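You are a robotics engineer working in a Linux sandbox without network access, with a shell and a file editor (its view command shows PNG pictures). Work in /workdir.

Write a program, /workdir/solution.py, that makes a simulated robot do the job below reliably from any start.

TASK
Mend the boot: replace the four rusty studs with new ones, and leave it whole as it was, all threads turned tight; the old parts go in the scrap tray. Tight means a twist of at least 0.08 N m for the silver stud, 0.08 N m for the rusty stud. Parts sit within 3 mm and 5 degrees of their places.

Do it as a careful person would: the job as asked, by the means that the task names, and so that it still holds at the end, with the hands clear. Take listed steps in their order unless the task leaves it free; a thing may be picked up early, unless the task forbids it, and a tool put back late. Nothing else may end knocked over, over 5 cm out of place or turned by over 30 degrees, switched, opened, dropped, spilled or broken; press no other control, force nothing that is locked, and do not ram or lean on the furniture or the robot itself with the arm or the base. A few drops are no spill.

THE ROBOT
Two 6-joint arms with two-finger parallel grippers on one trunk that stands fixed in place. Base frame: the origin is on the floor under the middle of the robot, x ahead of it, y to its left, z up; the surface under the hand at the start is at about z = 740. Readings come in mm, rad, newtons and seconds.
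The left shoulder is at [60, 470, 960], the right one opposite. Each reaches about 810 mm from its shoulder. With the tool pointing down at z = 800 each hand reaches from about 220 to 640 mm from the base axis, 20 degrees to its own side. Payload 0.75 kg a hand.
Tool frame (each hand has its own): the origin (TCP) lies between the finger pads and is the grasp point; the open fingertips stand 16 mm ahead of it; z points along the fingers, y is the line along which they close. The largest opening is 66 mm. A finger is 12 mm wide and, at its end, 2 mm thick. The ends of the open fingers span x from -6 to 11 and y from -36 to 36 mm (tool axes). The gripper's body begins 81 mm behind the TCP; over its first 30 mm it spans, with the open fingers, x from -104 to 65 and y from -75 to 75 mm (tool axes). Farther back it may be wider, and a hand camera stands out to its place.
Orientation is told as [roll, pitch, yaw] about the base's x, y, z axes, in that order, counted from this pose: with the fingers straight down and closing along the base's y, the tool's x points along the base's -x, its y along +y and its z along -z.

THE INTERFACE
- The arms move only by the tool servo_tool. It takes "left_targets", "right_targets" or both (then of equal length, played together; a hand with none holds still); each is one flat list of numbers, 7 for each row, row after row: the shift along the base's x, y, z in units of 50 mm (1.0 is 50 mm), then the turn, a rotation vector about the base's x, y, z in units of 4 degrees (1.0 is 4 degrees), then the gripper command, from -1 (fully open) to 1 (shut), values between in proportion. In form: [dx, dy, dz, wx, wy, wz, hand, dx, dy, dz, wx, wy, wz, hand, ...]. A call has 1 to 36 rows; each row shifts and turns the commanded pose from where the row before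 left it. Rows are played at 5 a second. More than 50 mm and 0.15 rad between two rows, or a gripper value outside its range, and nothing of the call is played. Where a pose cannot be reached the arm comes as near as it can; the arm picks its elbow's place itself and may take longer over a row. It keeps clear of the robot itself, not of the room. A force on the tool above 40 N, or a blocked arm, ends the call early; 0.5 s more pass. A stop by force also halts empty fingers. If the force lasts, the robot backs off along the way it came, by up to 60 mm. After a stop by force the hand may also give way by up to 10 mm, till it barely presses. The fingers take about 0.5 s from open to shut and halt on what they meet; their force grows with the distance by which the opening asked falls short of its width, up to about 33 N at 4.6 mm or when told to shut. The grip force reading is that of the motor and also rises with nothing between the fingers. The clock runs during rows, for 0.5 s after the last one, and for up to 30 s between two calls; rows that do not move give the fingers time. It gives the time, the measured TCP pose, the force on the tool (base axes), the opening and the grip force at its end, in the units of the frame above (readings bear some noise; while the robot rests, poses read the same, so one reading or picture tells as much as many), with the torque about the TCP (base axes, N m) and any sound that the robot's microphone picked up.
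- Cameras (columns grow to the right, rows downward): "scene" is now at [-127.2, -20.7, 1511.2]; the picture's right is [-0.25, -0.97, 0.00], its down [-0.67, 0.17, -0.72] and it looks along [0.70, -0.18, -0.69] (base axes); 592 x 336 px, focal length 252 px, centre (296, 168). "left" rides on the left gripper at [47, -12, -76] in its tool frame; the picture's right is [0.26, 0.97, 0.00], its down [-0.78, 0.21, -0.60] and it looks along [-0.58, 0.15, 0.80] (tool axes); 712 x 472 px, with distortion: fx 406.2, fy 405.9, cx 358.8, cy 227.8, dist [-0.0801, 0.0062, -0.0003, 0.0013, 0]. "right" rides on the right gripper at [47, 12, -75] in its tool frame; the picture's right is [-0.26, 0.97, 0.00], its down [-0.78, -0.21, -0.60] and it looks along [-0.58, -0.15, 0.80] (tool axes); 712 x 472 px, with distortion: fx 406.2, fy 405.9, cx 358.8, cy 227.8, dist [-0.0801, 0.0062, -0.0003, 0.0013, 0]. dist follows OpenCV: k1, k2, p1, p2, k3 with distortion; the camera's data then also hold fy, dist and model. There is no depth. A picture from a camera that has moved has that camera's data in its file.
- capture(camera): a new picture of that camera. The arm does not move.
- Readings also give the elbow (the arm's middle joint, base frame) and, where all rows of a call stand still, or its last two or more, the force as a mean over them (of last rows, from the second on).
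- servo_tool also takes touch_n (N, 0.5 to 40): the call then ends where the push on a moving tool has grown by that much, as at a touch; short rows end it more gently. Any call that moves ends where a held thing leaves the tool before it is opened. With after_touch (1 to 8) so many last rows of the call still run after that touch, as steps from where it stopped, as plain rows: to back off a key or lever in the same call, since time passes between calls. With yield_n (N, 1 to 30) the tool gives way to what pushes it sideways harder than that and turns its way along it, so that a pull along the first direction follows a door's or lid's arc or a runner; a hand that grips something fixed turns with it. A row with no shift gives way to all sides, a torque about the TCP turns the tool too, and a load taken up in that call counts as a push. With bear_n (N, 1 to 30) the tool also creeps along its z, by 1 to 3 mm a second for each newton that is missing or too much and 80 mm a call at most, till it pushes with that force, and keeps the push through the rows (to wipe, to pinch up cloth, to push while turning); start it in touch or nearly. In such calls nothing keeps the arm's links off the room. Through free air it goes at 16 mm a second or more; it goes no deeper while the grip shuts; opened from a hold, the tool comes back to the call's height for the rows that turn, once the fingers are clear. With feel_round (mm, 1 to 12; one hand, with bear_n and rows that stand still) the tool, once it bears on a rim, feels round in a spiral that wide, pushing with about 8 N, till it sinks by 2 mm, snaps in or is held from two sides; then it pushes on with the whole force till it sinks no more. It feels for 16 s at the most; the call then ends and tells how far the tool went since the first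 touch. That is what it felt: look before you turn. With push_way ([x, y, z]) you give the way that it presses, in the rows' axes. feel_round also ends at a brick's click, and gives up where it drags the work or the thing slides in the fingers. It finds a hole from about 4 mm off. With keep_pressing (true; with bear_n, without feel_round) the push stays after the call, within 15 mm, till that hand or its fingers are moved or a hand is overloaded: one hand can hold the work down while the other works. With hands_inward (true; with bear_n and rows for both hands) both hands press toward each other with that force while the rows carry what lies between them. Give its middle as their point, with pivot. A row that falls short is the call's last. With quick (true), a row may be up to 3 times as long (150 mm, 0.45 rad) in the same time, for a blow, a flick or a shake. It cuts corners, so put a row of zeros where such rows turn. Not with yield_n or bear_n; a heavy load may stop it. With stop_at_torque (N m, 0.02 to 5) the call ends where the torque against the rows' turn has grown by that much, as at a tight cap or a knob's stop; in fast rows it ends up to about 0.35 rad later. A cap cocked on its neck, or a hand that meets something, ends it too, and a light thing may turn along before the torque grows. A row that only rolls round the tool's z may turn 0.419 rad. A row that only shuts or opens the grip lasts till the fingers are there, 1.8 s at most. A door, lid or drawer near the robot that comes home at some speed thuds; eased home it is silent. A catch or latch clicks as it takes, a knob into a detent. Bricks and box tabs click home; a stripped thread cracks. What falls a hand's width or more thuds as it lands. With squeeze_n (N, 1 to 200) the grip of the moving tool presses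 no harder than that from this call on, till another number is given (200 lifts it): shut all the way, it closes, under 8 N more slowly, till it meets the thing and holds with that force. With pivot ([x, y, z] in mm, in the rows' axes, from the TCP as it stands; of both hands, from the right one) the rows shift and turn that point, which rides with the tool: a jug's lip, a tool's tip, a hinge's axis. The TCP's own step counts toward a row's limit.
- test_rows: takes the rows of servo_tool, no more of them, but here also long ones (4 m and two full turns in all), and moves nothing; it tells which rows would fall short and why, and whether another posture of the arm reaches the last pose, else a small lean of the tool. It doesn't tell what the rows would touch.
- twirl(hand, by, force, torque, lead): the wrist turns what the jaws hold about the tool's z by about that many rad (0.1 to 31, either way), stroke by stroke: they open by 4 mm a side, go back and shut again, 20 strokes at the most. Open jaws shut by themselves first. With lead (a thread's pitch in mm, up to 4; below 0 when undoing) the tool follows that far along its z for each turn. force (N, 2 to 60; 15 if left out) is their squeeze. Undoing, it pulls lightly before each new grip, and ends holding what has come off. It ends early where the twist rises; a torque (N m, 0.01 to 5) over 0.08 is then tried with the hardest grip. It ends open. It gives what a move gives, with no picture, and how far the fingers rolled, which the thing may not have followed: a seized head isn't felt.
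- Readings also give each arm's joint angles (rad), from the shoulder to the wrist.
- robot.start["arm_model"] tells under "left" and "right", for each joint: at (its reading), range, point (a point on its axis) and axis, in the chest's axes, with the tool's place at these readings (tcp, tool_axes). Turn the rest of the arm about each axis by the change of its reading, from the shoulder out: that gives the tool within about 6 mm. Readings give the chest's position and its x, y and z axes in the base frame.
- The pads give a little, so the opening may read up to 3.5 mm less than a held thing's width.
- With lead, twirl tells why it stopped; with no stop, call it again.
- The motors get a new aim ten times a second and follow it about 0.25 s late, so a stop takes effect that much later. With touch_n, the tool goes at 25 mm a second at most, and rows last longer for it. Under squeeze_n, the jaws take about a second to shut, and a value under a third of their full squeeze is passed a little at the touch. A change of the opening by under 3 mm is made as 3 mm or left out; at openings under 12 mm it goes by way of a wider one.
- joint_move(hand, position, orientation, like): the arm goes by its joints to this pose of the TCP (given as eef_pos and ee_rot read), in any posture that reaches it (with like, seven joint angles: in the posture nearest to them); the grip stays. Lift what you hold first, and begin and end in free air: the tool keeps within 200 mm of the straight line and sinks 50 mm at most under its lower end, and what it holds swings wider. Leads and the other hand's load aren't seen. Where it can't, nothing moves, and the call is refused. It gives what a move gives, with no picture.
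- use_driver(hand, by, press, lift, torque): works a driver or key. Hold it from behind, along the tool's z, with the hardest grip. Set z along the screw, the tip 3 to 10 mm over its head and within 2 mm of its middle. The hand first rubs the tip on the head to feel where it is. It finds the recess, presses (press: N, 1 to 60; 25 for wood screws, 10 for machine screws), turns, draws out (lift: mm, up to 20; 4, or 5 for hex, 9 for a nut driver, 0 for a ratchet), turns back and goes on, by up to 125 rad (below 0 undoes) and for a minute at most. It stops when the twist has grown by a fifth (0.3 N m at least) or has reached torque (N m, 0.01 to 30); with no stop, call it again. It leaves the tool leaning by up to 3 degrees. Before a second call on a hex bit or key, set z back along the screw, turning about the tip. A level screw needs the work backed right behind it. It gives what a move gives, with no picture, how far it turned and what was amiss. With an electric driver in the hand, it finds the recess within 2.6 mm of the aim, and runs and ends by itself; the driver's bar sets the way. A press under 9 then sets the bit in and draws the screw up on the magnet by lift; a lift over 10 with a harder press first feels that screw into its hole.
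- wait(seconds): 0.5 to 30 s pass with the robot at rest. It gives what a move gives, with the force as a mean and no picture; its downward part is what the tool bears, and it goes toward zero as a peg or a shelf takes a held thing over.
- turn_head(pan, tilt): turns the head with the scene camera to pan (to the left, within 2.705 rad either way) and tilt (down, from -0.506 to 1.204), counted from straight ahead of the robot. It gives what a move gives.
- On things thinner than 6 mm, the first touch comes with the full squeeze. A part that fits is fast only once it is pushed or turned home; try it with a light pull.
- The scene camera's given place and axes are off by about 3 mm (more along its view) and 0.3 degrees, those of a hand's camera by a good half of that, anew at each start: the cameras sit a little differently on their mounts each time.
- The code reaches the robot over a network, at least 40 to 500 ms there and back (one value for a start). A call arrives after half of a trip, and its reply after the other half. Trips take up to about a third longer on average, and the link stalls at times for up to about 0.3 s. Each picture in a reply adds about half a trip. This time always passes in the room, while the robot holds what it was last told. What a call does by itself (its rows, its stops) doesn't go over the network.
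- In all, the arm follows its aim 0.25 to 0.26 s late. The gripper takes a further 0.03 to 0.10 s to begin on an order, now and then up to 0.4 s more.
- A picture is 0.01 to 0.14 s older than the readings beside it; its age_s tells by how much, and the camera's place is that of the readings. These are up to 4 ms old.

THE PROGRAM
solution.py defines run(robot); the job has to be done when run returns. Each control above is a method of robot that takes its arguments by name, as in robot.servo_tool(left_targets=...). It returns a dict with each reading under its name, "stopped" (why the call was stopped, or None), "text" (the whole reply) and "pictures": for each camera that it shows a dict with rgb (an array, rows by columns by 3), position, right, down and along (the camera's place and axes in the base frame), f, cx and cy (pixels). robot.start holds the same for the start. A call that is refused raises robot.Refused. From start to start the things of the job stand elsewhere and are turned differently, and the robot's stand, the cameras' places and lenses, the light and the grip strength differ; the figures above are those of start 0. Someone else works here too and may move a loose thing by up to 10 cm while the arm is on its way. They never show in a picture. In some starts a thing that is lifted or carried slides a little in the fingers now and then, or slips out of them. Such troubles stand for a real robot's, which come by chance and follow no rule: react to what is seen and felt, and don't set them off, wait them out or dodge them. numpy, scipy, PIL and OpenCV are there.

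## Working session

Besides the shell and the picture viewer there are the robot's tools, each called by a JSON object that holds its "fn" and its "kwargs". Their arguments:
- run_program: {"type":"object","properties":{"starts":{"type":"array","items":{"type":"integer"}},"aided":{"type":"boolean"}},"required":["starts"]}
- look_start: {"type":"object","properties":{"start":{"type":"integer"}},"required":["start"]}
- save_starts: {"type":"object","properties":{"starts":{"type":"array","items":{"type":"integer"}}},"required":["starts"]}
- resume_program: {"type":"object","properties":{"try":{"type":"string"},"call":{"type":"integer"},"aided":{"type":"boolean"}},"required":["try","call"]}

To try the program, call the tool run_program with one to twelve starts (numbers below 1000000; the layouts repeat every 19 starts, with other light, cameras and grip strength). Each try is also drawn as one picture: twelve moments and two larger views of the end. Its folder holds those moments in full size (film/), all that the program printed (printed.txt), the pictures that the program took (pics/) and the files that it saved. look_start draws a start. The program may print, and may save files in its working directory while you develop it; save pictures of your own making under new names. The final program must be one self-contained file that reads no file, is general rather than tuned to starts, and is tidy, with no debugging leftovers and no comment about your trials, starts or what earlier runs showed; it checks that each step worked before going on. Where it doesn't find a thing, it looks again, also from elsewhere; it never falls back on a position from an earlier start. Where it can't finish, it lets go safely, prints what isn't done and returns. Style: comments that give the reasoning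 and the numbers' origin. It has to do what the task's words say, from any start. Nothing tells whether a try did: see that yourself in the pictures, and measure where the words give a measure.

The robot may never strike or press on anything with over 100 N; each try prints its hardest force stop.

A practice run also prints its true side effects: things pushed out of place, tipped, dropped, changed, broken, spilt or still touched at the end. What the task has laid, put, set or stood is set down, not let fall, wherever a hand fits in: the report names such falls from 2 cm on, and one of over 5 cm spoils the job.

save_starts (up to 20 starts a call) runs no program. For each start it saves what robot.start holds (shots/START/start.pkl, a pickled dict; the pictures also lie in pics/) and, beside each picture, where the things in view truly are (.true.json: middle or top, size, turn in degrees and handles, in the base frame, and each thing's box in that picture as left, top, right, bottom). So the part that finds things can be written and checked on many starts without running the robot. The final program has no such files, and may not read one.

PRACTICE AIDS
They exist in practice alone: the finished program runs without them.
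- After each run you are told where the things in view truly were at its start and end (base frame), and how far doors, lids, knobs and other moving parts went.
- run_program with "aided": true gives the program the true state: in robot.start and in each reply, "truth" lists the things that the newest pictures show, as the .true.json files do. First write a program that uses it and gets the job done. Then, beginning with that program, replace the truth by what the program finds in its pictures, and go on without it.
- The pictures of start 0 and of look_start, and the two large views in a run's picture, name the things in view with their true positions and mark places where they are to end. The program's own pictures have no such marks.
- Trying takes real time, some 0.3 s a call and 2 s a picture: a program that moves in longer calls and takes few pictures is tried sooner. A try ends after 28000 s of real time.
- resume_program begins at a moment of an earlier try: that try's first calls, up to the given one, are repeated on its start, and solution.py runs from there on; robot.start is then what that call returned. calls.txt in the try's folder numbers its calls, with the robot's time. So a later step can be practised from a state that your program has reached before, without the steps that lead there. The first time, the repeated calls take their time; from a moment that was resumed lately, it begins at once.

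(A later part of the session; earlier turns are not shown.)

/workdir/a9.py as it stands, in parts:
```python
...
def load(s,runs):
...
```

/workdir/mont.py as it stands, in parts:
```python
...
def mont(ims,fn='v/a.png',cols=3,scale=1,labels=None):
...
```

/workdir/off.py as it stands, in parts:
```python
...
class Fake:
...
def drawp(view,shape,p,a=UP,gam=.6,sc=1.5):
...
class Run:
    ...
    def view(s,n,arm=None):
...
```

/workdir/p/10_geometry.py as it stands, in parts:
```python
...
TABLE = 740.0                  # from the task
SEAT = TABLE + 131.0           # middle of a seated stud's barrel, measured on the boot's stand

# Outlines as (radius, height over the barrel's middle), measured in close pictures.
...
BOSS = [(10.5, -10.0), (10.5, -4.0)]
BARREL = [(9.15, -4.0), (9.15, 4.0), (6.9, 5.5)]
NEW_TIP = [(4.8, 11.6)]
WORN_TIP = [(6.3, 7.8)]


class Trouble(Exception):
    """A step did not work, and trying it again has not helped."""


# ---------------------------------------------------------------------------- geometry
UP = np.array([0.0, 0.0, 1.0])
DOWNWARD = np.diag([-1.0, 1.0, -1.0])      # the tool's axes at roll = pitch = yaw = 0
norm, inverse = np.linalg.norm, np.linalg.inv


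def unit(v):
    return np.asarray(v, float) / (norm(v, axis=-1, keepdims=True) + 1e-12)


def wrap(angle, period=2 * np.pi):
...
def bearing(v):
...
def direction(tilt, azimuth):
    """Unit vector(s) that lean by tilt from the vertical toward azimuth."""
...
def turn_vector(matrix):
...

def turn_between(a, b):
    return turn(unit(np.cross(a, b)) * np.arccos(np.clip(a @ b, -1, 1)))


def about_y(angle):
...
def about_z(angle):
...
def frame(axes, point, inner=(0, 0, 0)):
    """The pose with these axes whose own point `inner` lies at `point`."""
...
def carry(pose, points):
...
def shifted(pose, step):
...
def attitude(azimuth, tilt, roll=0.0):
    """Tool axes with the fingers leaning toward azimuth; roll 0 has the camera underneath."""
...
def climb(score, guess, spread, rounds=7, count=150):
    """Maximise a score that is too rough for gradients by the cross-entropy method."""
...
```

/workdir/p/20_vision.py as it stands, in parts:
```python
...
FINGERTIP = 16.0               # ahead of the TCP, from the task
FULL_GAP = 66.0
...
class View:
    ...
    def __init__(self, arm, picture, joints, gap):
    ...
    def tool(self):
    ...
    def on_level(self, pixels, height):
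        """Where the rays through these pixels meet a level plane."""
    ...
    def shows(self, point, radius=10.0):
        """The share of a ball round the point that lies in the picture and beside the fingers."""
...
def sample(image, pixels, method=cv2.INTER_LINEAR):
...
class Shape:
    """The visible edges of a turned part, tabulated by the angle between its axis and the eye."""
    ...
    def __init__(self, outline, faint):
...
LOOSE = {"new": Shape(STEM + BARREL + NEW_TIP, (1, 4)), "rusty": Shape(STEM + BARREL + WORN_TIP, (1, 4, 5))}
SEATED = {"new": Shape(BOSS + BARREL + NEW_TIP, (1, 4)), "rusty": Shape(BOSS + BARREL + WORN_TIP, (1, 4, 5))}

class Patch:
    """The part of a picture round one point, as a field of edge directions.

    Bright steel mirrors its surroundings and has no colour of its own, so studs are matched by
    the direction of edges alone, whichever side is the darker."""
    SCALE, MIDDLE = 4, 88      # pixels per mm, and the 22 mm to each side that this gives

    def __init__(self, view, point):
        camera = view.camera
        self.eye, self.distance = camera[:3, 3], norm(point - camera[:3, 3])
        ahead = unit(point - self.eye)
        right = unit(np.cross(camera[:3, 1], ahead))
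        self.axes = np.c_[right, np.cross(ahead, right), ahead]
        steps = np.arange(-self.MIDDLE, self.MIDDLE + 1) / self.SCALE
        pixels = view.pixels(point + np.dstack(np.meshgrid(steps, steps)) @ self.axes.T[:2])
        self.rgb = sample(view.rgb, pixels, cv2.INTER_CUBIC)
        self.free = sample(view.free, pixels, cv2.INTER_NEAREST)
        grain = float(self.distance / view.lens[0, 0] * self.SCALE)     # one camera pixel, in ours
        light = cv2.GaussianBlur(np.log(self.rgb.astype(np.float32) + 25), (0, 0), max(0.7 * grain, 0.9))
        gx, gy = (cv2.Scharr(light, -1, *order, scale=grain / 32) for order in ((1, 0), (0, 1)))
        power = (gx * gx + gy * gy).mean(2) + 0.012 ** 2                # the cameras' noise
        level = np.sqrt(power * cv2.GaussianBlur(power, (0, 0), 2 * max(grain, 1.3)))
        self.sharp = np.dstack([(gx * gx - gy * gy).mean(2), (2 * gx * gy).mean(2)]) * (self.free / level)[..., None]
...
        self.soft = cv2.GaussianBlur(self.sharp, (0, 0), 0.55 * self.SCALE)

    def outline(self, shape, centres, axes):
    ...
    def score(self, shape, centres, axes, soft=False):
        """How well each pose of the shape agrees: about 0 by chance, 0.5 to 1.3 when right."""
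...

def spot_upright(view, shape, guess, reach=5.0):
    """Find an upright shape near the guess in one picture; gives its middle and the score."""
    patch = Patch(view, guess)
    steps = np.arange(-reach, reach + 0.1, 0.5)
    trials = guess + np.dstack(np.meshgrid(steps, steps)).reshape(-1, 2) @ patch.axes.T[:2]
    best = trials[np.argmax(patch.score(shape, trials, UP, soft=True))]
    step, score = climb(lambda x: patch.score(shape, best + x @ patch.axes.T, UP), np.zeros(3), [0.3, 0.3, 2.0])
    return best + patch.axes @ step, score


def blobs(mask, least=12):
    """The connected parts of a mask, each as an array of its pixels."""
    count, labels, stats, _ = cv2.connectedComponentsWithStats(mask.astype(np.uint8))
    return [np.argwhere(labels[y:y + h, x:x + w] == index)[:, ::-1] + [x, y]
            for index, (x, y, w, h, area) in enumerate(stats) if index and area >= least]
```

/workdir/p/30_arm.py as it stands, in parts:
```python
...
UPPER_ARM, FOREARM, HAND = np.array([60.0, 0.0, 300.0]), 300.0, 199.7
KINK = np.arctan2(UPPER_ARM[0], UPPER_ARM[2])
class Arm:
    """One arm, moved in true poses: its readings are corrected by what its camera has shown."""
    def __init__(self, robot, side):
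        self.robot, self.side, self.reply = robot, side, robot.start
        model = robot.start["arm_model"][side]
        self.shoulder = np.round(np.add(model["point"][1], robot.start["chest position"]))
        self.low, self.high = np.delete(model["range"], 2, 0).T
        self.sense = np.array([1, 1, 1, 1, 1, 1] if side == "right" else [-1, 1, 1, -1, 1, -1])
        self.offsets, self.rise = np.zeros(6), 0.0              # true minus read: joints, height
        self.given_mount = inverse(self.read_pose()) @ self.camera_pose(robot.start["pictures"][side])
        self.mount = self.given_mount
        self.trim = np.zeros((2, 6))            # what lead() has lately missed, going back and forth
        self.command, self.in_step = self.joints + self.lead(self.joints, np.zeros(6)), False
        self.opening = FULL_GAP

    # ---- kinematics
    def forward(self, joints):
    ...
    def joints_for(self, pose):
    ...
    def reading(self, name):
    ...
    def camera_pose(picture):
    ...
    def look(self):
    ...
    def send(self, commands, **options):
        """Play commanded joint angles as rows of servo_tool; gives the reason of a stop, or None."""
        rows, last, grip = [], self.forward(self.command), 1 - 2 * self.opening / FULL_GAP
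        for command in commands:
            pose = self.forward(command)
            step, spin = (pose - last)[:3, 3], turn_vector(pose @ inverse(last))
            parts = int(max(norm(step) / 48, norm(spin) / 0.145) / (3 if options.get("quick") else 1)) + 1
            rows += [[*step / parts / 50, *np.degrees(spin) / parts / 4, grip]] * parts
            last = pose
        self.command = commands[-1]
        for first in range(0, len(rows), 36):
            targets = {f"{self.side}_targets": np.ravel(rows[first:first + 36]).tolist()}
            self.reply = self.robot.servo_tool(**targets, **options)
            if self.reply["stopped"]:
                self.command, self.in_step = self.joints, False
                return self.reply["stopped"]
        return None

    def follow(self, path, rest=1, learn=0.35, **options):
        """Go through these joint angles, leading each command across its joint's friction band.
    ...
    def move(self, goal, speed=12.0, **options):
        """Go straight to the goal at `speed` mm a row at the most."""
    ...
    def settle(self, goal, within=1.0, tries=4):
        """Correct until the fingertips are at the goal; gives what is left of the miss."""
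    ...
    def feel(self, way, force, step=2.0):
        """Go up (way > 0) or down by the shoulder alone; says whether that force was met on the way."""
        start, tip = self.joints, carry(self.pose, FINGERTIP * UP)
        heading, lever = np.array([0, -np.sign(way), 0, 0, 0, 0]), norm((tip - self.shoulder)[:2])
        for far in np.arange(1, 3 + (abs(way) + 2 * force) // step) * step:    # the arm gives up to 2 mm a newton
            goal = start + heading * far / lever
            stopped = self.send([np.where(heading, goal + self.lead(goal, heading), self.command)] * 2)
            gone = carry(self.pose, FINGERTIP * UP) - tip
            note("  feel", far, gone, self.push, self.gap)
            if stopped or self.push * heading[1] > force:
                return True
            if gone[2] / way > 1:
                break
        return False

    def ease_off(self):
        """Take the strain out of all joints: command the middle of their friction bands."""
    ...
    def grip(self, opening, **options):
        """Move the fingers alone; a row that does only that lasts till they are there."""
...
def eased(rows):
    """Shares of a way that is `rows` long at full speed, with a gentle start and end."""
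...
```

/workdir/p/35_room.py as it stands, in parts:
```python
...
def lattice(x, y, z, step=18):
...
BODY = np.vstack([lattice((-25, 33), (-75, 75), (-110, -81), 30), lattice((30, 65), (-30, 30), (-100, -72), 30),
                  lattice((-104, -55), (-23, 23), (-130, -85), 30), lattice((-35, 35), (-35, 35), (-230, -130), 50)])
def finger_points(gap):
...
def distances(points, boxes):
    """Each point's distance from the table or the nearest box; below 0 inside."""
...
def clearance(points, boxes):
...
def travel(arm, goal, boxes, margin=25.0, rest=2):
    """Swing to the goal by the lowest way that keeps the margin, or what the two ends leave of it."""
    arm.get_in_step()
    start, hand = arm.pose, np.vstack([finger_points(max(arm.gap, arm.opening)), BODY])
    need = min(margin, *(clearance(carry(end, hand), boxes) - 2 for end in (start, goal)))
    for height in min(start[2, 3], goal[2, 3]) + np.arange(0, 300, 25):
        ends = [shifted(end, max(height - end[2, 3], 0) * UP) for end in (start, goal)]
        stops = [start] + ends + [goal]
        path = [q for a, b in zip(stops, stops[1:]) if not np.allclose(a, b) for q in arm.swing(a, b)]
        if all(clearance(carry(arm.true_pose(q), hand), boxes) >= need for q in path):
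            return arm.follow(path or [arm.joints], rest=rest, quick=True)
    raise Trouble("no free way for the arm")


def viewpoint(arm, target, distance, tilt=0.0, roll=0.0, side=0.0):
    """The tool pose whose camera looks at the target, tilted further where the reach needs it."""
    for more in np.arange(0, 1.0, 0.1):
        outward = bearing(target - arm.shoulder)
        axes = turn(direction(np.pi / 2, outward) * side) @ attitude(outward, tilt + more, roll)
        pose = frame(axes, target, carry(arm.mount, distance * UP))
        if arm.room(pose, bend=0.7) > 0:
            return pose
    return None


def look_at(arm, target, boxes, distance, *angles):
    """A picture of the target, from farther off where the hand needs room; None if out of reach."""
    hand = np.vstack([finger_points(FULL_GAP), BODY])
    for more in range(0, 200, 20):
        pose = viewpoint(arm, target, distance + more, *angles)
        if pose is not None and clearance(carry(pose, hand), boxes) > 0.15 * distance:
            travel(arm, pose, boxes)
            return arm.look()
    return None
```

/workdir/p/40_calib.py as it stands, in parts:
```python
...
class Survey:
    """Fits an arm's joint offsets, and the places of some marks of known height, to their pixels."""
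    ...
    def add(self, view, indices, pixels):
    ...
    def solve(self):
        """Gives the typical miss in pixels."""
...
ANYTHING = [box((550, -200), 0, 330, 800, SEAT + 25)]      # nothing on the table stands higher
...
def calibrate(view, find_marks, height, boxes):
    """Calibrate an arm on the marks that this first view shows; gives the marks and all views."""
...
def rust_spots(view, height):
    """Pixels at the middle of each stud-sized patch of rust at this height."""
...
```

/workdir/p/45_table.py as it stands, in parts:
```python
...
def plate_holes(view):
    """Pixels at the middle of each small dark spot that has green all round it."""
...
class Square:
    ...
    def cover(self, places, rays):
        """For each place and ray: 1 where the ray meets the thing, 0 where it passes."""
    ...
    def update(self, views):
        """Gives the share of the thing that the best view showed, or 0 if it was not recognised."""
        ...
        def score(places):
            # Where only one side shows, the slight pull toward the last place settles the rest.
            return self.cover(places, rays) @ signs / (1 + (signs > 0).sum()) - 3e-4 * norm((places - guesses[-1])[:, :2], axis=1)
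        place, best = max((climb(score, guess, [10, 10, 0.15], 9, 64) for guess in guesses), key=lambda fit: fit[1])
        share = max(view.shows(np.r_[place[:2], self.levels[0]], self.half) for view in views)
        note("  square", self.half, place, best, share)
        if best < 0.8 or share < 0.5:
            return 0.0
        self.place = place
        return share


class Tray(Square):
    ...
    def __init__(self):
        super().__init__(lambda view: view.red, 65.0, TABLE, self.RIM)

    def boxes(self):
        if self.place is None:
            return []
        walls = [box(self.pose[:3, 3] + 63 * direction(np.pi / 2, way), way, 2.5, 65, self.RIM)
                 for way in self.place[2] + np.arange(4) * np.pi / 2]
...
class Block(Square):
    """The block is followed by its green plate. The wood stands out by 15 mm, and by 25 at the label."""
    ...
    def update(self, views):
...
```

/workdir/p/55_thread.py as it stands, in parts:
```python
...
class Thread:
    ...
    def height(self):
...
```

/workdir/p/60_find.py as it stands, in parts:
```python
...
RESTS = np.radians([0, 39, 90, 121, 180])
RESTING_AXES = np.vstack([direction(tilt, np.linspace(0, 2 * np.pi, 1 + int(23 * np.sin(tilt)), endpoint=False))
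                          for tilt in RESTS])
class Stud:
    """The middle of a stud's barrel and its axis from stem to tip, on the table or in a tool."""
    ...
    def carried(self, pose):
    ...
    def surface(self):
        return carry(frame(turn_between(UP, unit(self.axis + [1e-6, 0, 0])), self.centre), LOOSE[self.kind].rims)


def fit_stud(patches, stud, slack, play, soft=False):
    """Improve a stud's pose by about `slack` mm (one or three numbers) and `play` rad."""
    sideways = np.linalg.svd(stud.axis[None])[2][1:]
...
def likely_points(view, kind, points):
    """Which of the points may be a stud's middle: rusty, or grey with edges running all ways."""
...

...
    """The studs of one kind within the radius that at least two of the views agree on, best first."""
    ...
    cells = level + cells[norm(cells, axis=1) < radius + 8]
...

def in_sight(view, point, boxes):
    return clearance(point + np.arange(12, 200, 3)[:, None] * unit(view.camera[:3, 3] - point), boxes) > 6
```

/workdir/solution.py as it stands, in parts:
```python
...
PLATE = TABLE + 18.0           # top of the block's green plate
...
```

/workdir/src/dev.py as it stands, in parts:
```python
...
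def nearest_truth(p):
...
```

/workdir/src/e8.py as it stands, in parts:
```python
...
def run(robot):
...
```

```bash
cd /workdir && python - <<'E'
s=open('p/20_vision.py').read()
s=s.replace("self.sharp -= HP * cv2.GaussianBlur(self.sharp, (0, 0), HS * self.SCALE)     # parallel lines cancel out","self.sharp -= cv2.blur(self.sharp, (20 * self.SCALE,) * 2)      # so that parallel lines cancel out")
open('p/20_vision.py','w').write(s)
s=open('p/60_find.py').read()
a=s.index("def find_studs");b=s.index("def in_sight")
s=s[:a]+s[b:]+'''def distinct(studs):
    studs = sorted(studs, key=lambda stud: -stud.score)
    return [stud for rank, stud in enumerate(studs) if all(norm(stud.centre - better.centre) > 15 for better in studs[:rank])]


def best_rests(patches, kind, centres):
    """For every resting axis the best of these middles, best first."""
    axes = RESTING_AXES.repeat(len(centres), 0)
    scores = np.mean([patch.score(LOOSE[kind], np.tile(centres, (len(RESTING_AXES), 1)), axes, True) for patch in patches], axis=0)
    studs = [Stud(kind, centres[row.argmax()], axis, row.max()) for axis, row in zip(RESTING_AXES, scores.reshape(-1, len(centres)))]
    return sorted(studs, key=lambda stud: -stud.score)


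def patches_of(views, point, boxes):
    return [Patch(view, point) for view in views if view.shows(point) > 0.7 and in_sight(view, point, boxes)]


def rough_match(view, views, kind, centres, boxes):
    """Match resting poses in one view, then let the other views tell the height."""
    guesses = best_rests([Patch(view, centres.mean(0))], kind, centres)[:16]
    if guesses[0].score < 0.14:
        return []
    pixels = view.pixels(np.array([guess.centre for guess in guesses]))
    centres = np.array([view.on_level(pixels, height) for height in TABLE + np.arange(4, 32, 1.5)])
    afloat = abs(distances(centres, boxes) - 8.5)
    patches = patches_of(views, centres[afloat[:, 0].argmin(), 0], boxes)
    if len(patches) < 2:
        return []
    centres, axes = centres.reshape(-1, 3), np.tile([guess.axis for guess in guesses], (len(centres), 1))
    scores = np.mean([patch.score(LOOSE[kind], centres, axes, True) for patch in patches], axis=0) * (afloat.ravel() < 6)
    return [Stud(kind, centres[scores.argmax()], axes[scores.argmax()], scores.max())]


def fine_match(views, rough, boxes):
    """Try all resting poses again in all views. The stud has to rest on something and to be of its colour."""
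    patches = patches_of(views, rough.centre, boxes)
    if len(patches) < 2:
        return []
    rivals = []
    for guess in best_rests(patches, rough.kind, rough.centre + lattice(*[(-3.6, 3.6)] * 3, 1.3)):
        if len(rivals) < 4 and all(guess.axis @ rival.axis < 0.85 for rival in rivals):
            rivals.append(guess)
    fits = [fit_stud(patches, fit_stud(patches, rival, 0.7, 0.08, True), 0.3, 0.05) for rival in rivals]
    for stud in fits:
        in_hole = stud.centre[2] > PLATE + 2
        stud.score -= 0.06 * max(abs(clearance(stud.surface()[12 * in_hole:], boxes)) - 2, 0)
        inside = 0.4 * stud.centre + 0.6 * stud.surface()
        rust = np.mean([sample(patch.view.rust, patch.view.pixels(inside)[None]) for patch in patches])
        stud.score -= max(abs(rust - (stud.kind == "rusty")) - 0.35, 0)
    return fits


def find_studs(views, kind, place, radius, boxes):
    """The studs of one kind within the radius that at least two of the views agree on, best first."""
    cells, steps = lattice((-radius, radius), (-radius, radius), (0, 0), 16)[::2], lattice((-7.5, 7.5), (-7.5, 7.5), (0, 0), 1.6)[::2]
    points = np.r_[place[:2], TABLE + 14] + cells[norm(cells, axis=1) < radius + 8, None] + steps
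    rough = [stud for view in views[:-1] for cell, likely in zip(points, likely_points(view, kind, points)) if likely.any()
             for stud in rough_match(view, views, kind, cell[likely], boxes)]
    fine = [stud for guess in distinct(rough)[:10] if guess.score > 0.1 for stud in fine_match(views, guess, boxes)]
    return [stud for stud in distinct(fine) if stud.score > 0.3]


'''
open('p/60_find.py','w').write(s)
s=open('p/20_vision.py').read()
s=s.replace('''    def __init__(self, view, point):
        camera = view.camera
''','''    def __init__(self, view, point):
        self.view, camera = view, view.camera
''')
open('p/20_vision.py','w').write(s)
E
export OMP_NUM_THREADS=1 OPENBLAS_NUM_THREADS=1; timeout 400 python c1.py 2>&1 | tail -10
```

```text
0 wide 8s .97(0,2) .94(1,-1) .74(0,3) .68(1,4) F.47  close 3s .83(0,1) | .95(0,1) F.33 | .93(0,-1) .88(0,1) | .84(0,1)
3 wide 9s .96(-1,-8) .76(0,-2) .75(0,0) .70(0,-2) F.40  close 4s .60(0,6) F.37 | .78(-1,-1) | .92(0,-1) F.33 | .94(0,0)
4 wide 8s 1.18(0,-2) .79(-1,3) .74(-1,-2) .71(-1,1) F.30  close 4s 1.01(0,-1) | .94(1,0) .32(-1,38) F.34 | .81(1,-3) .80(1,2) | .83(0,1)
5 wide 11s .81(0,1) .75(0,-2) .74(0,-1) .69(0,2) F.44  close 4s .80(-1,-1) | .95(-1,-2) | .83(-1,0) F.42 | .79(-1,-2)
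6 wide 9s 1.06(2,-1) .93(0,4) .60(1,1) .59(0,-1)  close 3s .37(-3,-60) F.34 | .78(0,0) | 1.04(0,2) | .78(1,-1)
9 wide 8s .73(0,1) .70(-1,-8) .69(0,-1) .68(-1,38) F.35  close 3s .83(0,0) | .91(0,0) | .85(1,3) F.35 | .78(0,0)
10 wide 8s 1.01(1,4) 1.00(1,2) .74(0,2)  close 3s .99(1,1) .94(0,0) | .88(1,1) | .78(0,0) | 1.05(0,1)
11 wide 10s 1.00(0,2) .98(1,-2) .90(-1,-5) .70(1,0)  close 2s .89(-2,0) | .99(-1,2) F.31 | 1.03(1,-2) | .94(1,0)
12 wide 8s .84(0,-2) .67(1,0) .66(0,-1) .63(1,-3) F.38  close 2s .65(0,-1) | .70(0,0) | .81(0,-3) | .71(0,-1) F.32
17 wide 8s 1.02(0,3) 1.01(-1,2) .91(1,3) .76(-1,3) F.30  close 4s .97(0,2) .94(0,1) | 1.00(0,2) .90(0,1) | .99(1,2) | .90(0,2)
```

```bash
cd /workdir
cat > c4.py <<'E'
exec(open('off.py').read())
ims=[];lab=[]
for run in('014_start10','014_start12','015_start6','015_start3','015_start17'):
    R=Run(run);ns=sorted(R.cap);A=R.view(ns[10]).arm
    for n in ns[:24]:
        v=R.view(n,A);c=v.camera[:3,3]
        ys=[y for y in range(-600,600,50) if v.shows(np.array([250,y,740.]),20)>.9]
        if len(ys)>2 and c[0]>330: print(run,n,c.round(),ys[0],ys[-1]);im=v.rgb[...,::-1].copy();[cv2.circle(im,tuple(np.int32(v.pixels(np.array([x,y,740.])))),1,(0,0,255) if x==250 else (0,255,0)) for y in ys for x in(200,250,300)];ims.append((255*(im/255.)**.6).astype(np.uint8)[::-1,::-1]);lab.append(run[9:]+' '+str(n))
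mont(ims[:6],cols=3,scale=.66,labels=lab)
E
python c4.py | head -8
```

```text
014_start10 30 [ 409. -150. 1088.] -500 0
014_start10 36 [ 385. -302. 1057.] -400 50
014_start10 38 [ 456. -296. 1094.] -350 -50
014_start10 40 [ 366. -221.  993.] -350 -200
014_start12 10 [ 522. -221. 1053.] -350 -250
014_start12 12 [ 562. -234. 1084.] -450 -350
014_start12 20 [ 560. -384. 1080.] -350 100
014_start12 22 [ 448. -279.  988.] -450 -150
```

View /workdir/v/a.png

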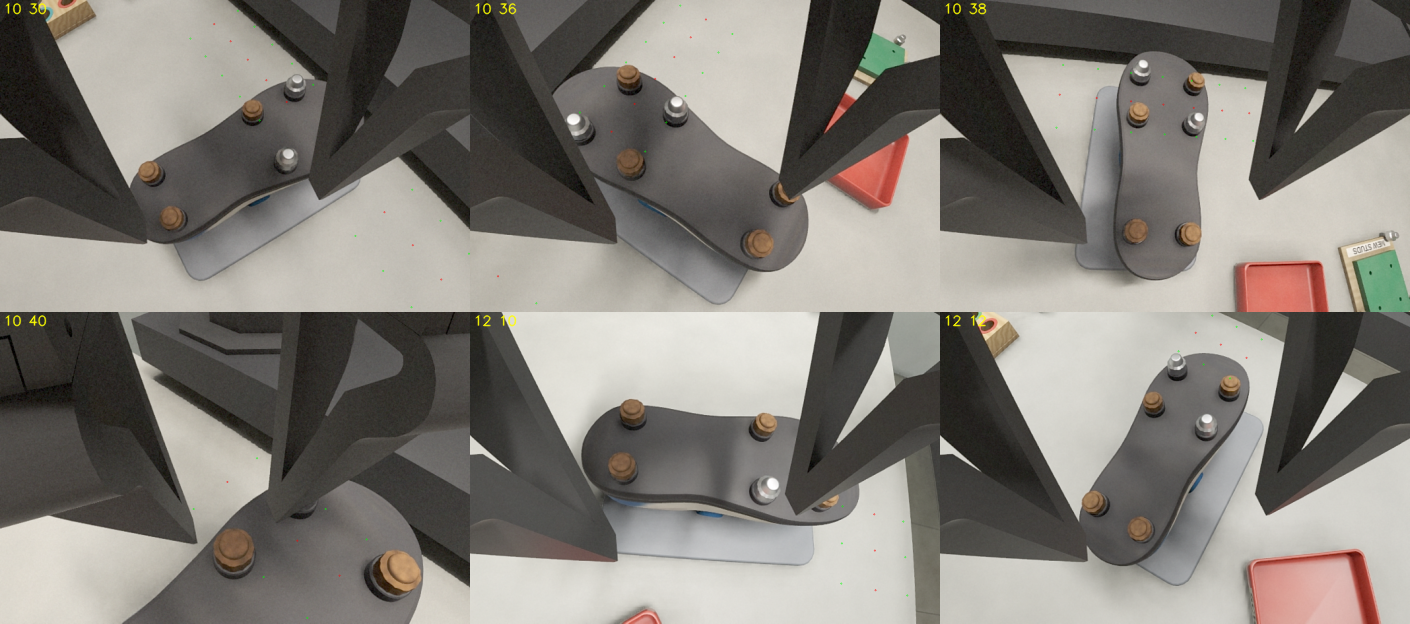

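```bash
cd /workdir && cat > c4.py <<'E'
exec(open('off.py').read())
ims=[];lab=[]
for s in range(19):
    p=Fake(s).start['pictures']['scene'];C=Arm.camera_pose(p)
    X,Y=np.meshgrid(np.arange(950,50,-5.),np.arange(700,-1000,-5.),indexing='ij')
    q=(np.dstack([X,Y,0*X+740])-C[:3,3])@C[:3,:3];u=q[...,:2]/q[...,2:]*p['f']+[p['cx'],p['cy']]
    im=sample(p['rgb'],u)[...,::-1].copy();cv2.circle(im,(140,124),8,(0,0,255));ims.append(im);lab.append(s)
mont(ims,cols=4,labels=lab)
E
python c4.py
```

```text
(no output)
```

View /workdir/v/a.png

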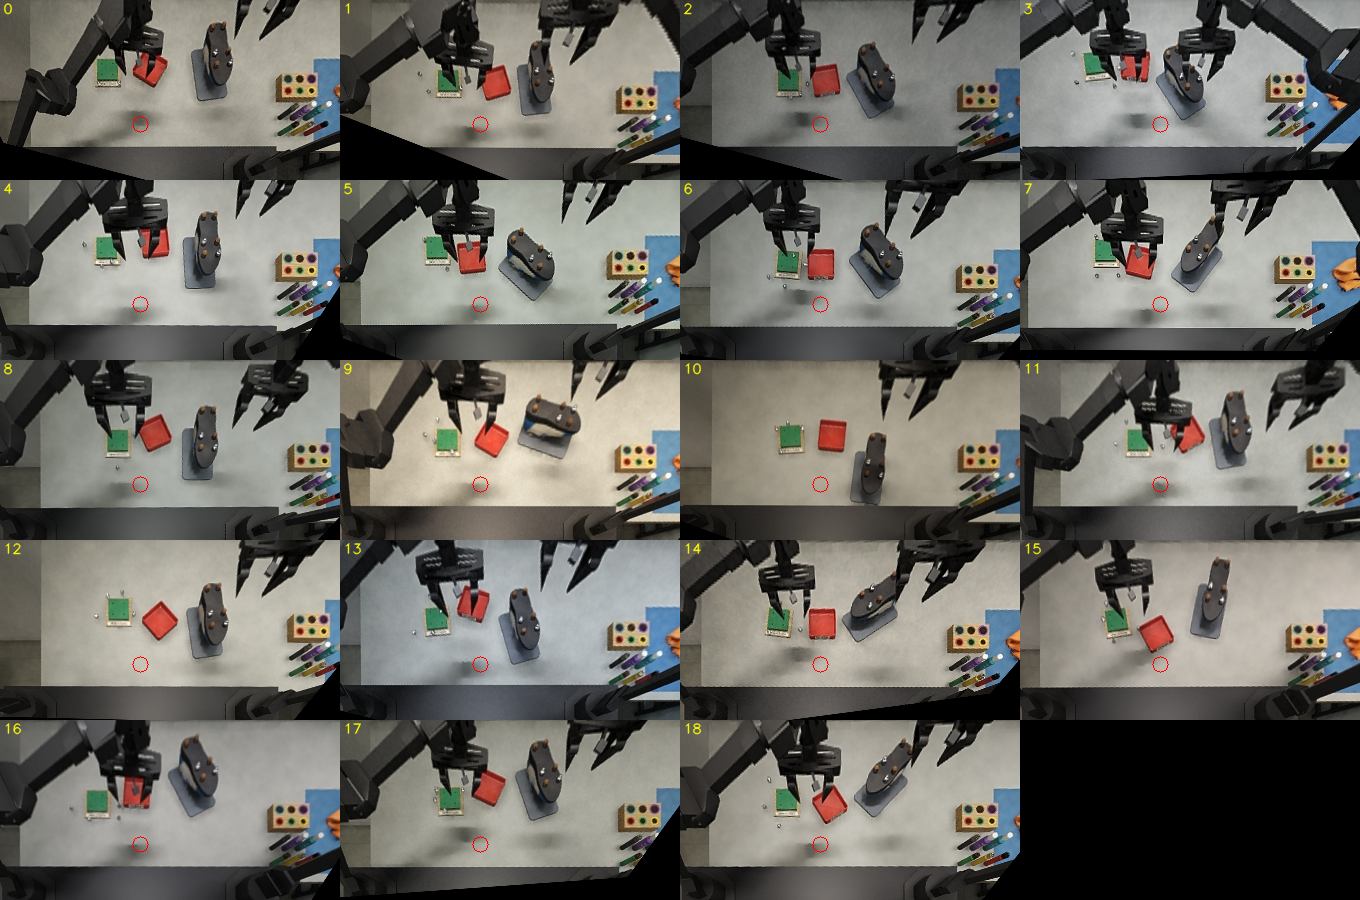

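```bash
cd /workdir
cat > c4.py <<'E'
exec(open('off.py').read())
for run,a in(('014_start12',240),('014_start10',230),('014_start16',270)):
    L=[e for e in pickle.load(open(f'runs/{run}/log.pkl','rb')) if e['n']>a and 'cmd' in e and not e['free'] and e['r']['right_finger_gap']<20]
    A=Arm(Fake(0),'right')
    print(run,' '.join(f"{e['r']['right_grip_force']:.0f}N:{(e['cmd']-e['q'])[5]*1e3:.0f}/{np.dot(e['r']['right_wrist_torque'],A.forward(e['q'])[:3,2])*-100:.0f}/{e['r']['right_wrist_torque'][2]*100:.0f}" for e in L))
E
python c4.py
```

```text
014_start12 33N:5/8/8 33N:12/6/6 32N:9/7/7 33N:11/4/4 33N:-1/4/4 8N:9/2/2 2N:0/2/2 7N:14/11/11 4N:6/5/5 10N:7/13/14 9N:10/8/8 12N:1/2/2 12N:12/9/10 12N:13/9/8 20N:19/17/16 20N:20/24/23 19N:14/13/13 32N:27/26/26 32N:37/34/35 33N:15/22/22
014_start10 33N:12/0/0 33N:9/4/4 33N:10/5/5 34N:2/3/3 33N:14/10/10 8N:6/3/3 8N:9/1/1 6N:8/5/5 8N:4/5/5 8N:20/11/11 8N:10/3/3 13N:13/13/13 12N:25/11/11 14N:24/10/10 20N:25/17/17 20N:22/6/6 20N:18/12/12 33N:38/23/23 33N:23/14/14 33N:33/25/25
014_start16 7N:-2/-2/8 7N:-5/-4/10 6N:6/2/13 7N:6/-2/10 6N:-3/-5/7 7N:3/-5/8 5N:4/-8/7 5N:3/-0/12 7N:10/-4/5 7N:0/-7/9 7N:-1/-2/8 7N:3/-0/11 6N:6/2/12 7N:11/-2/2 6N:9/1/7 11N:1/0/8 12N:4/0/9 12N:16/3/12 19N:15/1/10 18N:20/8/17 19N:20/-0/13 33N:18/9/22 33N:6/9/24 33N:11/3/18
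```

```bash
cd /workdir && cp -r p p_old1 && python - <<'E'
import re
def sub(f,a,b,n=1):
    s=open(f).read();assert a in s,(f,a);open(f,'w').write(s.replace(a,b))
sub('p/10_geometry.py','''class Trouble(Exception):
    """A step did not work, and trying it again has not helped."""
''','''class Trouble(Exception):
    """The job cannot go on."""


class Mishap(Exception):
    """A step did not work; after a fresh look it may."""


class Dropped(Mishap):
    def __init__(self, kind, place):
        super().__init__(f"a {kind} stud has slipped away")
        self.kind, self.place = kind, place
''')
sub('p/10_geometry.py','''SEAT = TABLE + 131.0           # middle of a seated stud's barrel, measured on the boot's stand
''','''SOLE = TABLE + 121.0           # heights on the boot's stand, measured in pictures
SEAT = SOLE + 10.0             # the middle of a seated stud's barrel
''')
sub('p/10_geometry.py','''WORN_TIP = [(6.3, 7.8)]
''','''WORN_TIP = [(6.3, 7.8)]
SOCKET = [(10.5, -4.0), (4.6, -4.0), (2.7, -4.0)]      # the boss's top, its brass insert and the hole
''')
sub('p/10_geometry.py','''def turn_between(a, b):
    return turn(unit(np.cross(a, b)) * np.arccos(np.clip(a @ b, -1, 1)))
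''','''def angle_between(a, b):
    return np.arccos(np.clip(a @ b, -1, 1))


def turn_between(a, b):
    return turn(unit(np.cross(a, b)) * angle_between(a, b))
''')
sub('p/20_vision.py','''SEATED = {"new": Shape(BOSS + BARREL + NEW_TIP, (1, 4)), "rusty": Shape(BOSS + BARREL + WORN_TIP, (1, 4, 5))}''','''SEATED = {"new": Shape(BOSS + BARREL + NEW_TIP, (1, 4)), "rusty": Shape(BOSS + BARREL + WORN_TIP, (1, 4, 5)),
          "empty": Shape(SOCKET, (0,))}''')
sub('p/20_vision.py','''    SCALE, MIDDLE = 4, 88      # pixels per mm, and the 22 mm to each side that this gives

    def __init__(self, view, point):
        self.view, camera = view, view.camera
''','''    SCALE = 4                  # pixels per mm

    def __init__(self, view, point, reach=9.0, in_hand=False):
        """Covers a stud up to `reach` off the point. In the hand, the tool's axes are used."""
        self.view, camera = view, view.arm.mount if in_hand else view.camera
        self.middle = int(13 + reach) * self.SCALE
''')
sub('p/20_vision.py','self.MIDDLE','self.middle')
sub('p/20_vision.py','''@ self.axes.T[:2])
        self.rgb''','''@ self.axes.T[:2], camera)
        self.rgb''')
sub('p/20_vision.py','''sample(view.free, pixels, cv2.INTER_NEAREST)
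        grain''','''sample(view.free, pixels, cv2.INTER_NEAREST) | in_hand
        grain''')
s=open('p/20_vision.py').read();a=s.index('def spot_upright');b=s.index('def blobs')
open('p/20_vision.py','w').write(s[:a]+'''def spot(view, shape, guess, reach=5.0, axis=UP):
    """Find a shape of known axis near the guess in one picture; gives its middle and the score."""
    patch = Patch(view, guess, reach + 3)
    steps = np.arange(-reach, reach + 0.1, 0.5)
    trials = guess + np.dstack(np.meshgrid(steps, steps)).reshape(-1, 2) @ patch.axes.T[:2]
    best = trials[np.argmax(patch.score(shape, trials, axis, soft=True))]
    step, score = climb(lambda x: patch.score(shape, best + x @ patch.axes.T, axis), np.zeros(3), [0.3, 0.3, 2.0])
    return best + patch.axes @ step, score


'''+s[b:])
# arm
sub('p/30_arm.py','''        self.opening = FULL_GAP
''','''        self.opening, self.held = FULL_GAP, None                # held: a loose stud, in the tool's axes
''')
sub('p/30_arm.py','''"""Play commanded joint angles as rows of servo_tool; gives the reason of a stop, or None."""''','''"""Play commanded joint angles as rows of servo_tool; says whether stop_at_torque ended them."""''')
sub('p/30_arm.py','''            if self.reply["stopped"]:
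                self.command, self.in_step = self.joints, False
                return self.reply["stopped"]
        return None
''','''            stopped = self.reply["stopped"]
            if stopped:
                self.command, self.in_step = self.joints, False
            if self.held and (self.gap < 10 or "left the tool" in (stopped or "")):
                kind, self.held = self.held.kind, None
                raise Dropped(kind, self.pose[:3, 3])
            if stopped:
                if "stop_at_torque" in options and "torque" in stopped:
                    return True
                raise Mishap(stopped)
        return False
''')
sub('p/30_arm.py','''            stopped = self.send([np.where''','''            self.send([np.where''')
sub('p/30_arm.py','if stopped or self.push','if self.push')
sub('p/35_room.py','raise Trouble("no free way','raise Mishap("no free way')
sub('p/35_room.py','''def viewpoint(arm, target, distance, tilt=0.0, roll=0.0, side=0.0):
    """The tool pose whose camera looks at the target, tilted further where the reach needs it."""
''','''def viewpoint(arm, target, distance, tilt=0.0, roll=0.0, side=0.0):
    """The tool pose whose camera looks at the target, tilted further where the reach needs it."""
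    ray = unit([0, -0.4, 1]) if arm.held else UP       # shut fingers leave only the picture's top free
''')
sub('p/35_room.py','carry(arm.mount, distance * UP)','carry(arm.mount, distance * ray)')
sub('p/35_room.py','''            travel(arm, pose, boxes)
''','''            travel(arm, pose, boxes)
            if not arm.held and arm.opening < FULL_GAP:
                arm.grip(FULL_GAP)
''')
sub('p/45_table.py','''        self.place = place
        return share
''','''        place[2] = guesses[-1][2] + wrap(place[2] - guesses[-1][2], np.pi / 2)
        self.place = place
        return share

    def agrees(self, view):
        """Whether the colour near the hand shows where it is expected, and only there."""
        pixels = np.argwhere(view.free[::8, ::8])[:, ::-1] * 8
        rays = np.array([view.on_level(pixels, level) for level in self.levels])
        near = norm(rays[0] - view.tool[:3, 3], axis=1) < 200
        expected, seen = self.cover([self.place], rays)[0][near] > 0.5, self.mask(view)[tuple(pixels[near].T[::-1])] > 0
        note("  agrees", (expected ^ seen).sum(), (expected | seen).sum())
        return (expected ^ seen).sum() < 0.3 * (expected | seen).sum() + 60

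    def find(self, arm, places, boxes):
        """Look where it was last, then at the places; gives a view that shows most of it."""
        for attempt in range(2 * len(places) + 2):
            known = self.place is not None and (attempt < 2 or attempt % 2)
            target = np.r_[(self.place if known else places[attempt // 2 % len(places)])[:2], self.levels[0]]
            view = look_at(arm, target, boxes, 340 if arm.held else 270, 0.1 if arm.held else -0.3, (0, 0.7, -0.7)[attempt % 3])
            if view is not None and self.update([view]) > (0.5 if arm.held else 0.8):
                return view
        raise Trouble(f"the {type(self).__name__.lower()} was not found")
''')
sub('p/45_table.py','''TABLE, self.RIM)
''','''TABLE, self.RIM)
        self.contents = []             # rusty studs, in the tray's own axes

    def holds(self, stud):
        return abs(carry(inverse(self.pose), stud.centre)[:2]).max() < 60 and stud.centre[2] < self.RIM
''')
sub('p/60_find.py','TABLE + np.arange(4, 32, 1.5)','centres[0, 2] + np.arange(-10, 18, 1.5)')
sub('p/60_find.py','np.r_[place[:2], TABLE + 14] +','place + 14 * UP +')
sub('p/60_find.py','''        in_hole = stud.centre[2] > PLATE + 2
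        stud.score -= 0.06 * max(abs(clearance(stud.surface()[12 * in_hole:], boxes)) - 2, 0)
''','''        gaps = distances(stud.surface(), boxes)
        stud.score -= 0.06 * max(min(abs(gaps.min()), abs(gaps[12:].min())) - 2, 0)      # the stem's end may be in a hole
''')
sub('p/60_find.py','if stud.score > 0.3]','if stud.score > 0.42]')
sub('p/60_find.py','''LOOSE[self.kind].rims)
''','''LOOSE[self.kind].rims)

    def box(self):
        return box(self.centre, bearing(self.axis), 10, 9, self.centre[2] + 11)
''')
E
cat > p/50_boot.py <<'E'
# ---------------------------------------------------------------------------- the boot
def seated_rust(view):
    """Rust spots that also have a seated stud's outline."""
    found = []
    for pixel in rust_spots(view, SEAT + 2):
        point = view.on_level(pixel, SEAT + 2)[0]
        nearer = unit(view.camera[:3, 3] - point)
        if max(spot(view, SEATED["rusty"], point + nearer * step)[1] for step in (-15, 0, 15)) > 0.7:
            found.append(pixel)
    return found


class Boot:
    """Finds the boot and calibrates the right arm on its four rusty studs."""

    def __init__(self, arm):
        self.arm = arm
        view, pixels = self.search()
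        marks, views = calibrate(view, lambda v: pixels if v is view else rust_spots(v, SEAT + 2), SEAT + 2, ANYTHING)
        survey = Survey(arm, marks - 2 * UP)
        for view in views:                     # outlines are sharper marks than patches of colour
            found = {i: spot(view, SEATED["rusty"], mark) for i, mark in enumerate(survey.marks) if view.shows(mark) > 0.9}
            good = [i for i in found if found[i][1] > 0.75]
            survey.add(view, good, [view.pixels(found[i][0]) for i in good])
        miss = survey.solve()
        note("boot", miss, np.degrees(arm.offsets), arm.rise, survey.marks[:, :2], [len(s[1]) for s in survey.sightings])
        self.seats = [Seat(arm, mark) for mark in survey.marks]

    def search(self):
        arm = self.arm
        view = arm.look()
        places = [arm.shoulder + direction(np.pi / 2, way) * far for far in (480, 330, 620) for way in (0.5, 1.0, 0.0)]
        for attempt in range(14):
            pixels = seated_rust(view)
            if len(pixels) == 4 and attempt:
                return view, pixels
            near = len(pixels) and attempt % 3 < 2
            target = view.on_level(pixels, SEAT).mean(0) if near else np.r_[places[attempt % len(places)][:2], SEAT]
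            view = look_at(arm, target, ANYTHING, 290, -0.3, 0.4 * (attempt % 3 - 1)) or view
        raise Trouble("the boot's four rusty studs were not found")

    @property
    def homes(self):
        return np.array([seat.home for seat in self.seats])

    def boxes(self):
        """Stand, boot and studs. The nearest pair is the heel's; the sound studs mirror the other two."""
        homes = self.homes
        a, b = min(itertools.combinations(homes, 2), key=lambda pair: norm(pair[0] - pair[1]))
        heel, along = (a + b) / 2, unit(homes.mean(0) - (a + b) / 2)
        middle, yaw = heel + 90 * along, bearing(along)
        sound = [2 * (heel + along * ((home - heel) @ along)) - home for home in homes if norm(home - heel) > 50]
        return ([box(middle, yaw, 125, 77, TABLE + 7), box(middle, yaw, 130, 53, SOLE)]
                + [box(home, yaw, 10, 10, SEAT + 12) for home in sound]
                + [box(seat.home, yaw, 10, 10, SEAT + (-4 if seat.kind == "empty" else 12)) for seat in self.seats])

    def locate(self):
        """Find the boot again from above: it creeps under the strokes, and it may have been moved."""
        middle = self.homes.mean(0)
        for attempt in range(10):
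            target = middle + 90 * (attempt > 1) * direction(np.pi / 2, 2.4 * attempt)
            view = look_at(self.arm, target, self.boxes() + [TRUNK], 280, -0.3, (0, 0.6, -0.6)[attempt % 3])
            if view is None:
                continue
            homes = self.match(view, 225 if attempt else 135)
            scores = [spot(view, SEATED[seat.kind], home + seat.height * UP)[1] for seat, home in zip(self.seats, homes)]
            note("locate", np.array(scores), (homes - self.homes)[:, :2].round())
            if sorted(scores)[1] > 0.5:
                for seat, home in zip(self.seats, homes):
                    seat.centre[:2] = home[:2]
                return scores
        raise Trouble("the boot was not found again")

    def match(self, view, reach):
        """The places of the four seats, shifted and turned together, that fit the picture best."""
        homes, step = self.homes, 1.5
        middle, line = homes.mean(0), np.arange(-reach, reach, step)
        grid = middle + np.dstack([*np.meshgrid(line, line, indexing="ij"), np.zeros((len(line),) * 2)])
        maps = {seat.kind: np.zeros(grid.shape[:2]) for seat in self.seats}
        for i, j in itertools.product(range(0, len(line), 10), repeat=2):
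            cell = grid[i:i + 10, j:j + 10].reshape(-1, 3)
            if view.shows(cell.mean(0)):
                patch = Patch(view, cell.mean(0), 7)
                for kind, scores in maps.items():
                    scores[i:i + 10, j:j + 10] = patch.score(SEATED[kind], cell, UP, soft=True).reshape(10, 10)
        maps = {kind: scores + cv2.dilate(scores, None) for kind, scores in maps.items()}

        def best_shift(yaw):
            spokes = (homes - middle) @ about_z(yaw).T
            total = sum(np.roll(maps[seat.kind], -np.rint(spoke[:2] / step).astype(int), (0, 1))
                        for seat, spoke in zip(self.seats, spokes))
            return total.max(), grid.reshape(-1, 3)[total.argmax()] + spokes
        return max(map(best_shift, np.arange(-1.2, 1.2, 0.01)), key=lambda fit: fit[0])[1]


E
cat > p/55_thread.py <<'E'
# ---------------------------------------------------------------------------- turning a stud
TURN = 2 * np.pi
PITCH, THREAD_TURNS = 0.82, 6.0        # measured: a stud rises by 4.9 mm before it comes off
CLEAR_GAP = 30.0                       # 4.5 mm a side round the boss
TIGHT = 0.14                           # N m: the task's 0.08 and twice the reading's noise


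def grip_point(tilt, depth):
    """Where the barrel's middle lies in a tool that leans by tilt against the stud's axis.

    The fingers' lowest corner reaches `depth` below that middle, and the more they lean, the
    nearer it is to the axis, so that most of the barrel's flat stays covered."""
    c, s = np.cos(tilt), np.sin(tilt)
    beside = 4.85 * max(1 - tilt / 0.75, 0)
    return np.array([8.2 - c * beside - s * depth, 0, FINGERTIP + s * beside - c * depth])


class Seat:
    """One threaded seat. Its stud is turned stroke by stroke, with a look before each new grip.

    twirl only rolls round the tool's z, but far seats are out of an upright hand's reach. So
    the hand leans as much as it must, and swings round the stud's axis as far as it then can."""

    def __init__(self, arm, home):
        self.arm, self.centre, self.kind, self.tight = arm, home.copy(), "rusty", False
        self.undone = 0.0                      # turns away from home, as counted

    @property
    def home(self):
        return np.r_[self.centre[:2], SEAT]

    @property
    def height(self):
        return self.centre[2] - SEAT

    def plan(self):
        """Choose the lean that gives the longest stroke; gives a held stud's axis in the tool."""
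        self.outward = bearing(self.centre - self.arm.shoulder)
        swings, spans = np.arange(-2.8, 2.81, 0.05), {}
        for bend in (0.6, 0.5, 0.4, 0.3):
            for self.tilt in [0.0155, *np.arange(0.13, 0.74, 0.06)]:  # 0.0155 has the wrist on the stud's axis
                fine = [swing for swing in swings if self.arm.room(self.pose(swing), bend) > 0]
                if len(fine) > 16:
                    spans[self.tilt] = (fine[0], fine[-1])
            if spans:
                break
        else:
            raise Trouble("a stud of the boot is out of reach")
        self.tilt = max(spans, key=lambda tilt: np.ptp(spans[tilt]) - 0.9 * tilt)
        self.span = spans[self.tilt]
        return self.pose(0)[2, :3]

    def pose(self, swing):
        depth = np.clip(2.0 + 0.6 * self.height, 2.0, 3.5)
        return frame(attitude(self.outward + swing, self.tilt), self.centre, grip_point(self.tilt, depth))

    def sight(self, trust=0.35, reach=5.0):
        """Update the stud's place from a picture. Its size there tells the height only roughly."""
        view = self.arm.look()
        seen, score = spot(view, (SEATED if self.height < 0.5 else LOOSE)[self.kind], self.centre, reach)
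        note("  sight", seen - self.centre, score, "h", self.height, "n", self.undone, nearest_truth(self.centre))
        if score < 0.4:
            if self.kind != "empty" and spot(view, SEATED["empty"], self.home, reach)[1] > 0.7:
                kind, self.kind, self.centre = self.kind, "empty", self.home
                raise Dropped(kind, self.home)
            raise Mishap("a seat of the boot is not where it was")
        self.centre = view.on_level(view.pixels(seen), self.centre[2] + trust * (seen[2] - self.centre[2]))[0]
        return view

    def approach(self, swing, boxes):
        arm = self.arm
        note("approach", self.kind, self.centre, norm((self.centre - arm.shoulder)[:2]), np.degrees(self.tilt), np.degrees(self.span))
        arm.opening, self.swing = CLEAR_GAP, swing
        travel(arm, shifted(self.pose(swing), 30 * UP), boxes)
        self.sight(0.0, 12.0)
        arm.move(shifted(self.pose(swing), 14 * UP), 8, rest=0, learn=0)
        arm.move(shifted(self.pose(swing), UP), 6)

    def take(self, swing):
        """Let go, swing back and grip the barrel anew."""
        arm = self.arm
        if arm.opening == 0:
            arm.opening = CLEAR_GAP
            swings = self.swing + self.arc(swing - self.swing)
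            arm.follow([arm.joints] + [arm.joints_for(self.pose(a)) for a in swings], quick=True)
        self.swing = swing
        for attempt in range(4):
            self.sight()
            miss = arm.settle(self.pose(swing), 1.5, 3)
            gap = arm.grip(0)
            note("  take", miss, gap, carry(inverse(arm.pose), self.centre) - carry(inverse(self.pose(swing)), self.centre))
            # The opening reads 16 to 17 on the barrel, 19 on the boss under it, and less on its upper edge.
            if 15.5 - attempt < gap < 18.3:
                return
            arm.grip(CLEAR_GAP)
            self.centre[2] += 1.2 * np.sign(gap - 17)
        raise Mishap("the fingers do not get hold of a stud's barrel")

    def arc(self, angle, pace=0.4):
        return angle * eased(abs(angle) / min(pace, 0.4 if self.tilt < 0.05 else 0.3, 0.1 / np.sin(self.tilt)))

    def turn(self, angle, pace=0.4, **options):
        """Turn the gripped stud, above 0 undoing it; says whether stop_at_torque ended the turn."""
        arm, start = self.arm, self.arm.pose
        axis = unit(carry(start, -HAND * UP) - self.centre)           # through the wrist, so the arm may rest
        axis = axis if angle_between(axis, UP) < 0.025 else UP
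        held, lead = carry(inverse(start), self.centre), PITCH / TURN * UP
        path = [frame(turn(axis * a) @ start[:3, :3], self.centre + lead * a, held) for a in self.arc(angle, pace)]
        stopped = arm.follow([arm.joints_for(pose) for pose in path], rest=0, learn=0, quick=not options, **options)
        if stopped:
            angle = turn_vector(arm.pose @ inverse(start))[2]
        self.swing, self.undone = self.swing + angle, self.undone + angle / TURN
        self.centre[2] = max(self.centre[2] + lead[2] * angle, SEAT - 1)
        note("  turn", angle, carry(arm.pose, held) - self.centre, arm.reading("wrist_force"), arm.reading("wrist_torque")[2], arm.gap)
        return stopped

    def comes_off(self):
        """Pull with 4 N, well short of the 12 N or more that lift the boot's stand."""
        before = self.arm.command
        if not self.arm.feel(3.5, 4.0):
            return True
        self.arm.send([before])
        return False

    def unscrew(self, boxes):
        """Ends with the rusty stud in the hand, above the boot."""
        arm = self.arm
        self.plan()
        low, high = self.span
        self.approach(low, boxes)
        for _ in range(int(9 * TURN / (high - low))):
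            self.take(low)
            self.turn(high - low)
            stud = Stud(self.kind, self.centre, UP).carried(inverse(arm.pose))
            if (self.undone > THREAD_TURNS - 0.15 or self.height > 5.5) and self.comes_off():
                arm.held, self.kind, self.centre = stud, "empty", self.home
                arm.move(shifted(arm.pose, 25 * UP), 6)
                return
        raise Mishap("a rusty stud does not come off")

    def start(self, boxes):
        """Set the held stud's stem into the socket and turn it until the thread has caught.

        The stem goes in from about 1 mm off. Where it doesn't, the touch has at least told the
        boss's height, which fixes the socket's place on its line of sight; then it is tried all round."""
        arm = self.arm
        self.swing = min(self.span[1] - 0.1, 0.9)
        first = self.swing

        def over(point):
            axes = self.pose(first)[:3, :3]
            return frame(turn_between(axes @ arm.held.axis, UP) @ axes, point, arm.held.centre)
        touch, rings = SEAT + 5.4, [(0, 2), (1.6, 6), (3.0, 10)]      # the stud's middle with its stem on the boss
        tries = [radius * direction(np.pi / 2, self.outward + TURN * k / count) for radius, count in rings for k in range(count)]
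        travel(arm, over(self.home + 32 * UP), boxes)
        for count, aside in enumerate(tries):
            if count % 4 == 0:
                if count:
                    arm.move(over(self.home + 32 * UP), 8, rest=2)
                view = self.sight(0.0, 12.0)
                pixel = view.pixels(self.home - 4 * UP)
                if not check_grip(view) or angle_between(arm.held.axis, self.pose(0)[2, :3]) > 2 * ASKEW:
                    raise Mishap("the new stud has shifted in the fingers")
            socket = view.on_level(pixel, touch - 9.4)[0]
            # Sinking by the shoulder alone draws the hand in by a sixth of the way.
            goal = over(socket + aside + 12.5 * UP + 0.5 * direction(np.pi / 2, self.outward))
            arm.move(shifted(goal, 2.5 * UP), 8)
            arm.move(goal, 2)
            miss = arm.settle(goal, 0.7)
            arm.feel(-9, 4.0)
            self.centre, self.swing, self.undone = carry(arm.pose, arm.held.centre), first, THREAD_TURNS
            note("peck", count, miss, self.centre - socket, self.height, peek(arm))
            touch += (self.centre[2] - touch) / (count + 1)
            try:
                self.turn(-0.8)
                if not self.comes_off():
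                    arm.held, self.kind = None, "new"
                    return
            finally:
                if self.kind == "empty":
                    self.centre = np.r_[socket[:2], SEAT]
        raise Mishap("the new stud's thread does not catch")

    def screw_home(self, boxes):
        """Long strokes while the thread runs free; a slipping grip would drag the boot, so the
        last ones are slow and stop at the torque. Two such stops in a row count as tight."""
        arm = self.arm
        if arm.opening:
            self.plan()
            self.approach(self.span[1], boxes)
        (low, high), stops = self.span, 0
        for _ in range(int(8 * TURN / (high - low)) + 8):
            free = (self.undone - 0.2) * TURN
            if free > 0.3:
                self.take(high)
                self.turn(-min(high - low, free))
                continue
            swing = min(high, 0.5 if stops else 1.2)
            self.take(swing)
            stops = stops + 1 if self.turn(max(low, -swing) - swing, 0.08, stop_at_torque=TIGHT) else 0
            if stops:
                arm.ease_off()
                arm.grip(CLEAR_GAP)
                arm.move(shifted(arm.pose, 30 * UP), 8)
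                if stops > 1:
                    self.tight = True
                    return
                self.approach(min(high, 0.5), boxes)
        raise Mishap("a new stud does not get tight")


E
cat > p/70_hand.py <<'E'
# ---------------------------------------------------------------------------- picking up and setting down
GRIP = np.array([3.35, 0.0, 12.5])     # where a stud is pinched: mid-pad, 3.5 mm short of the fingers' end
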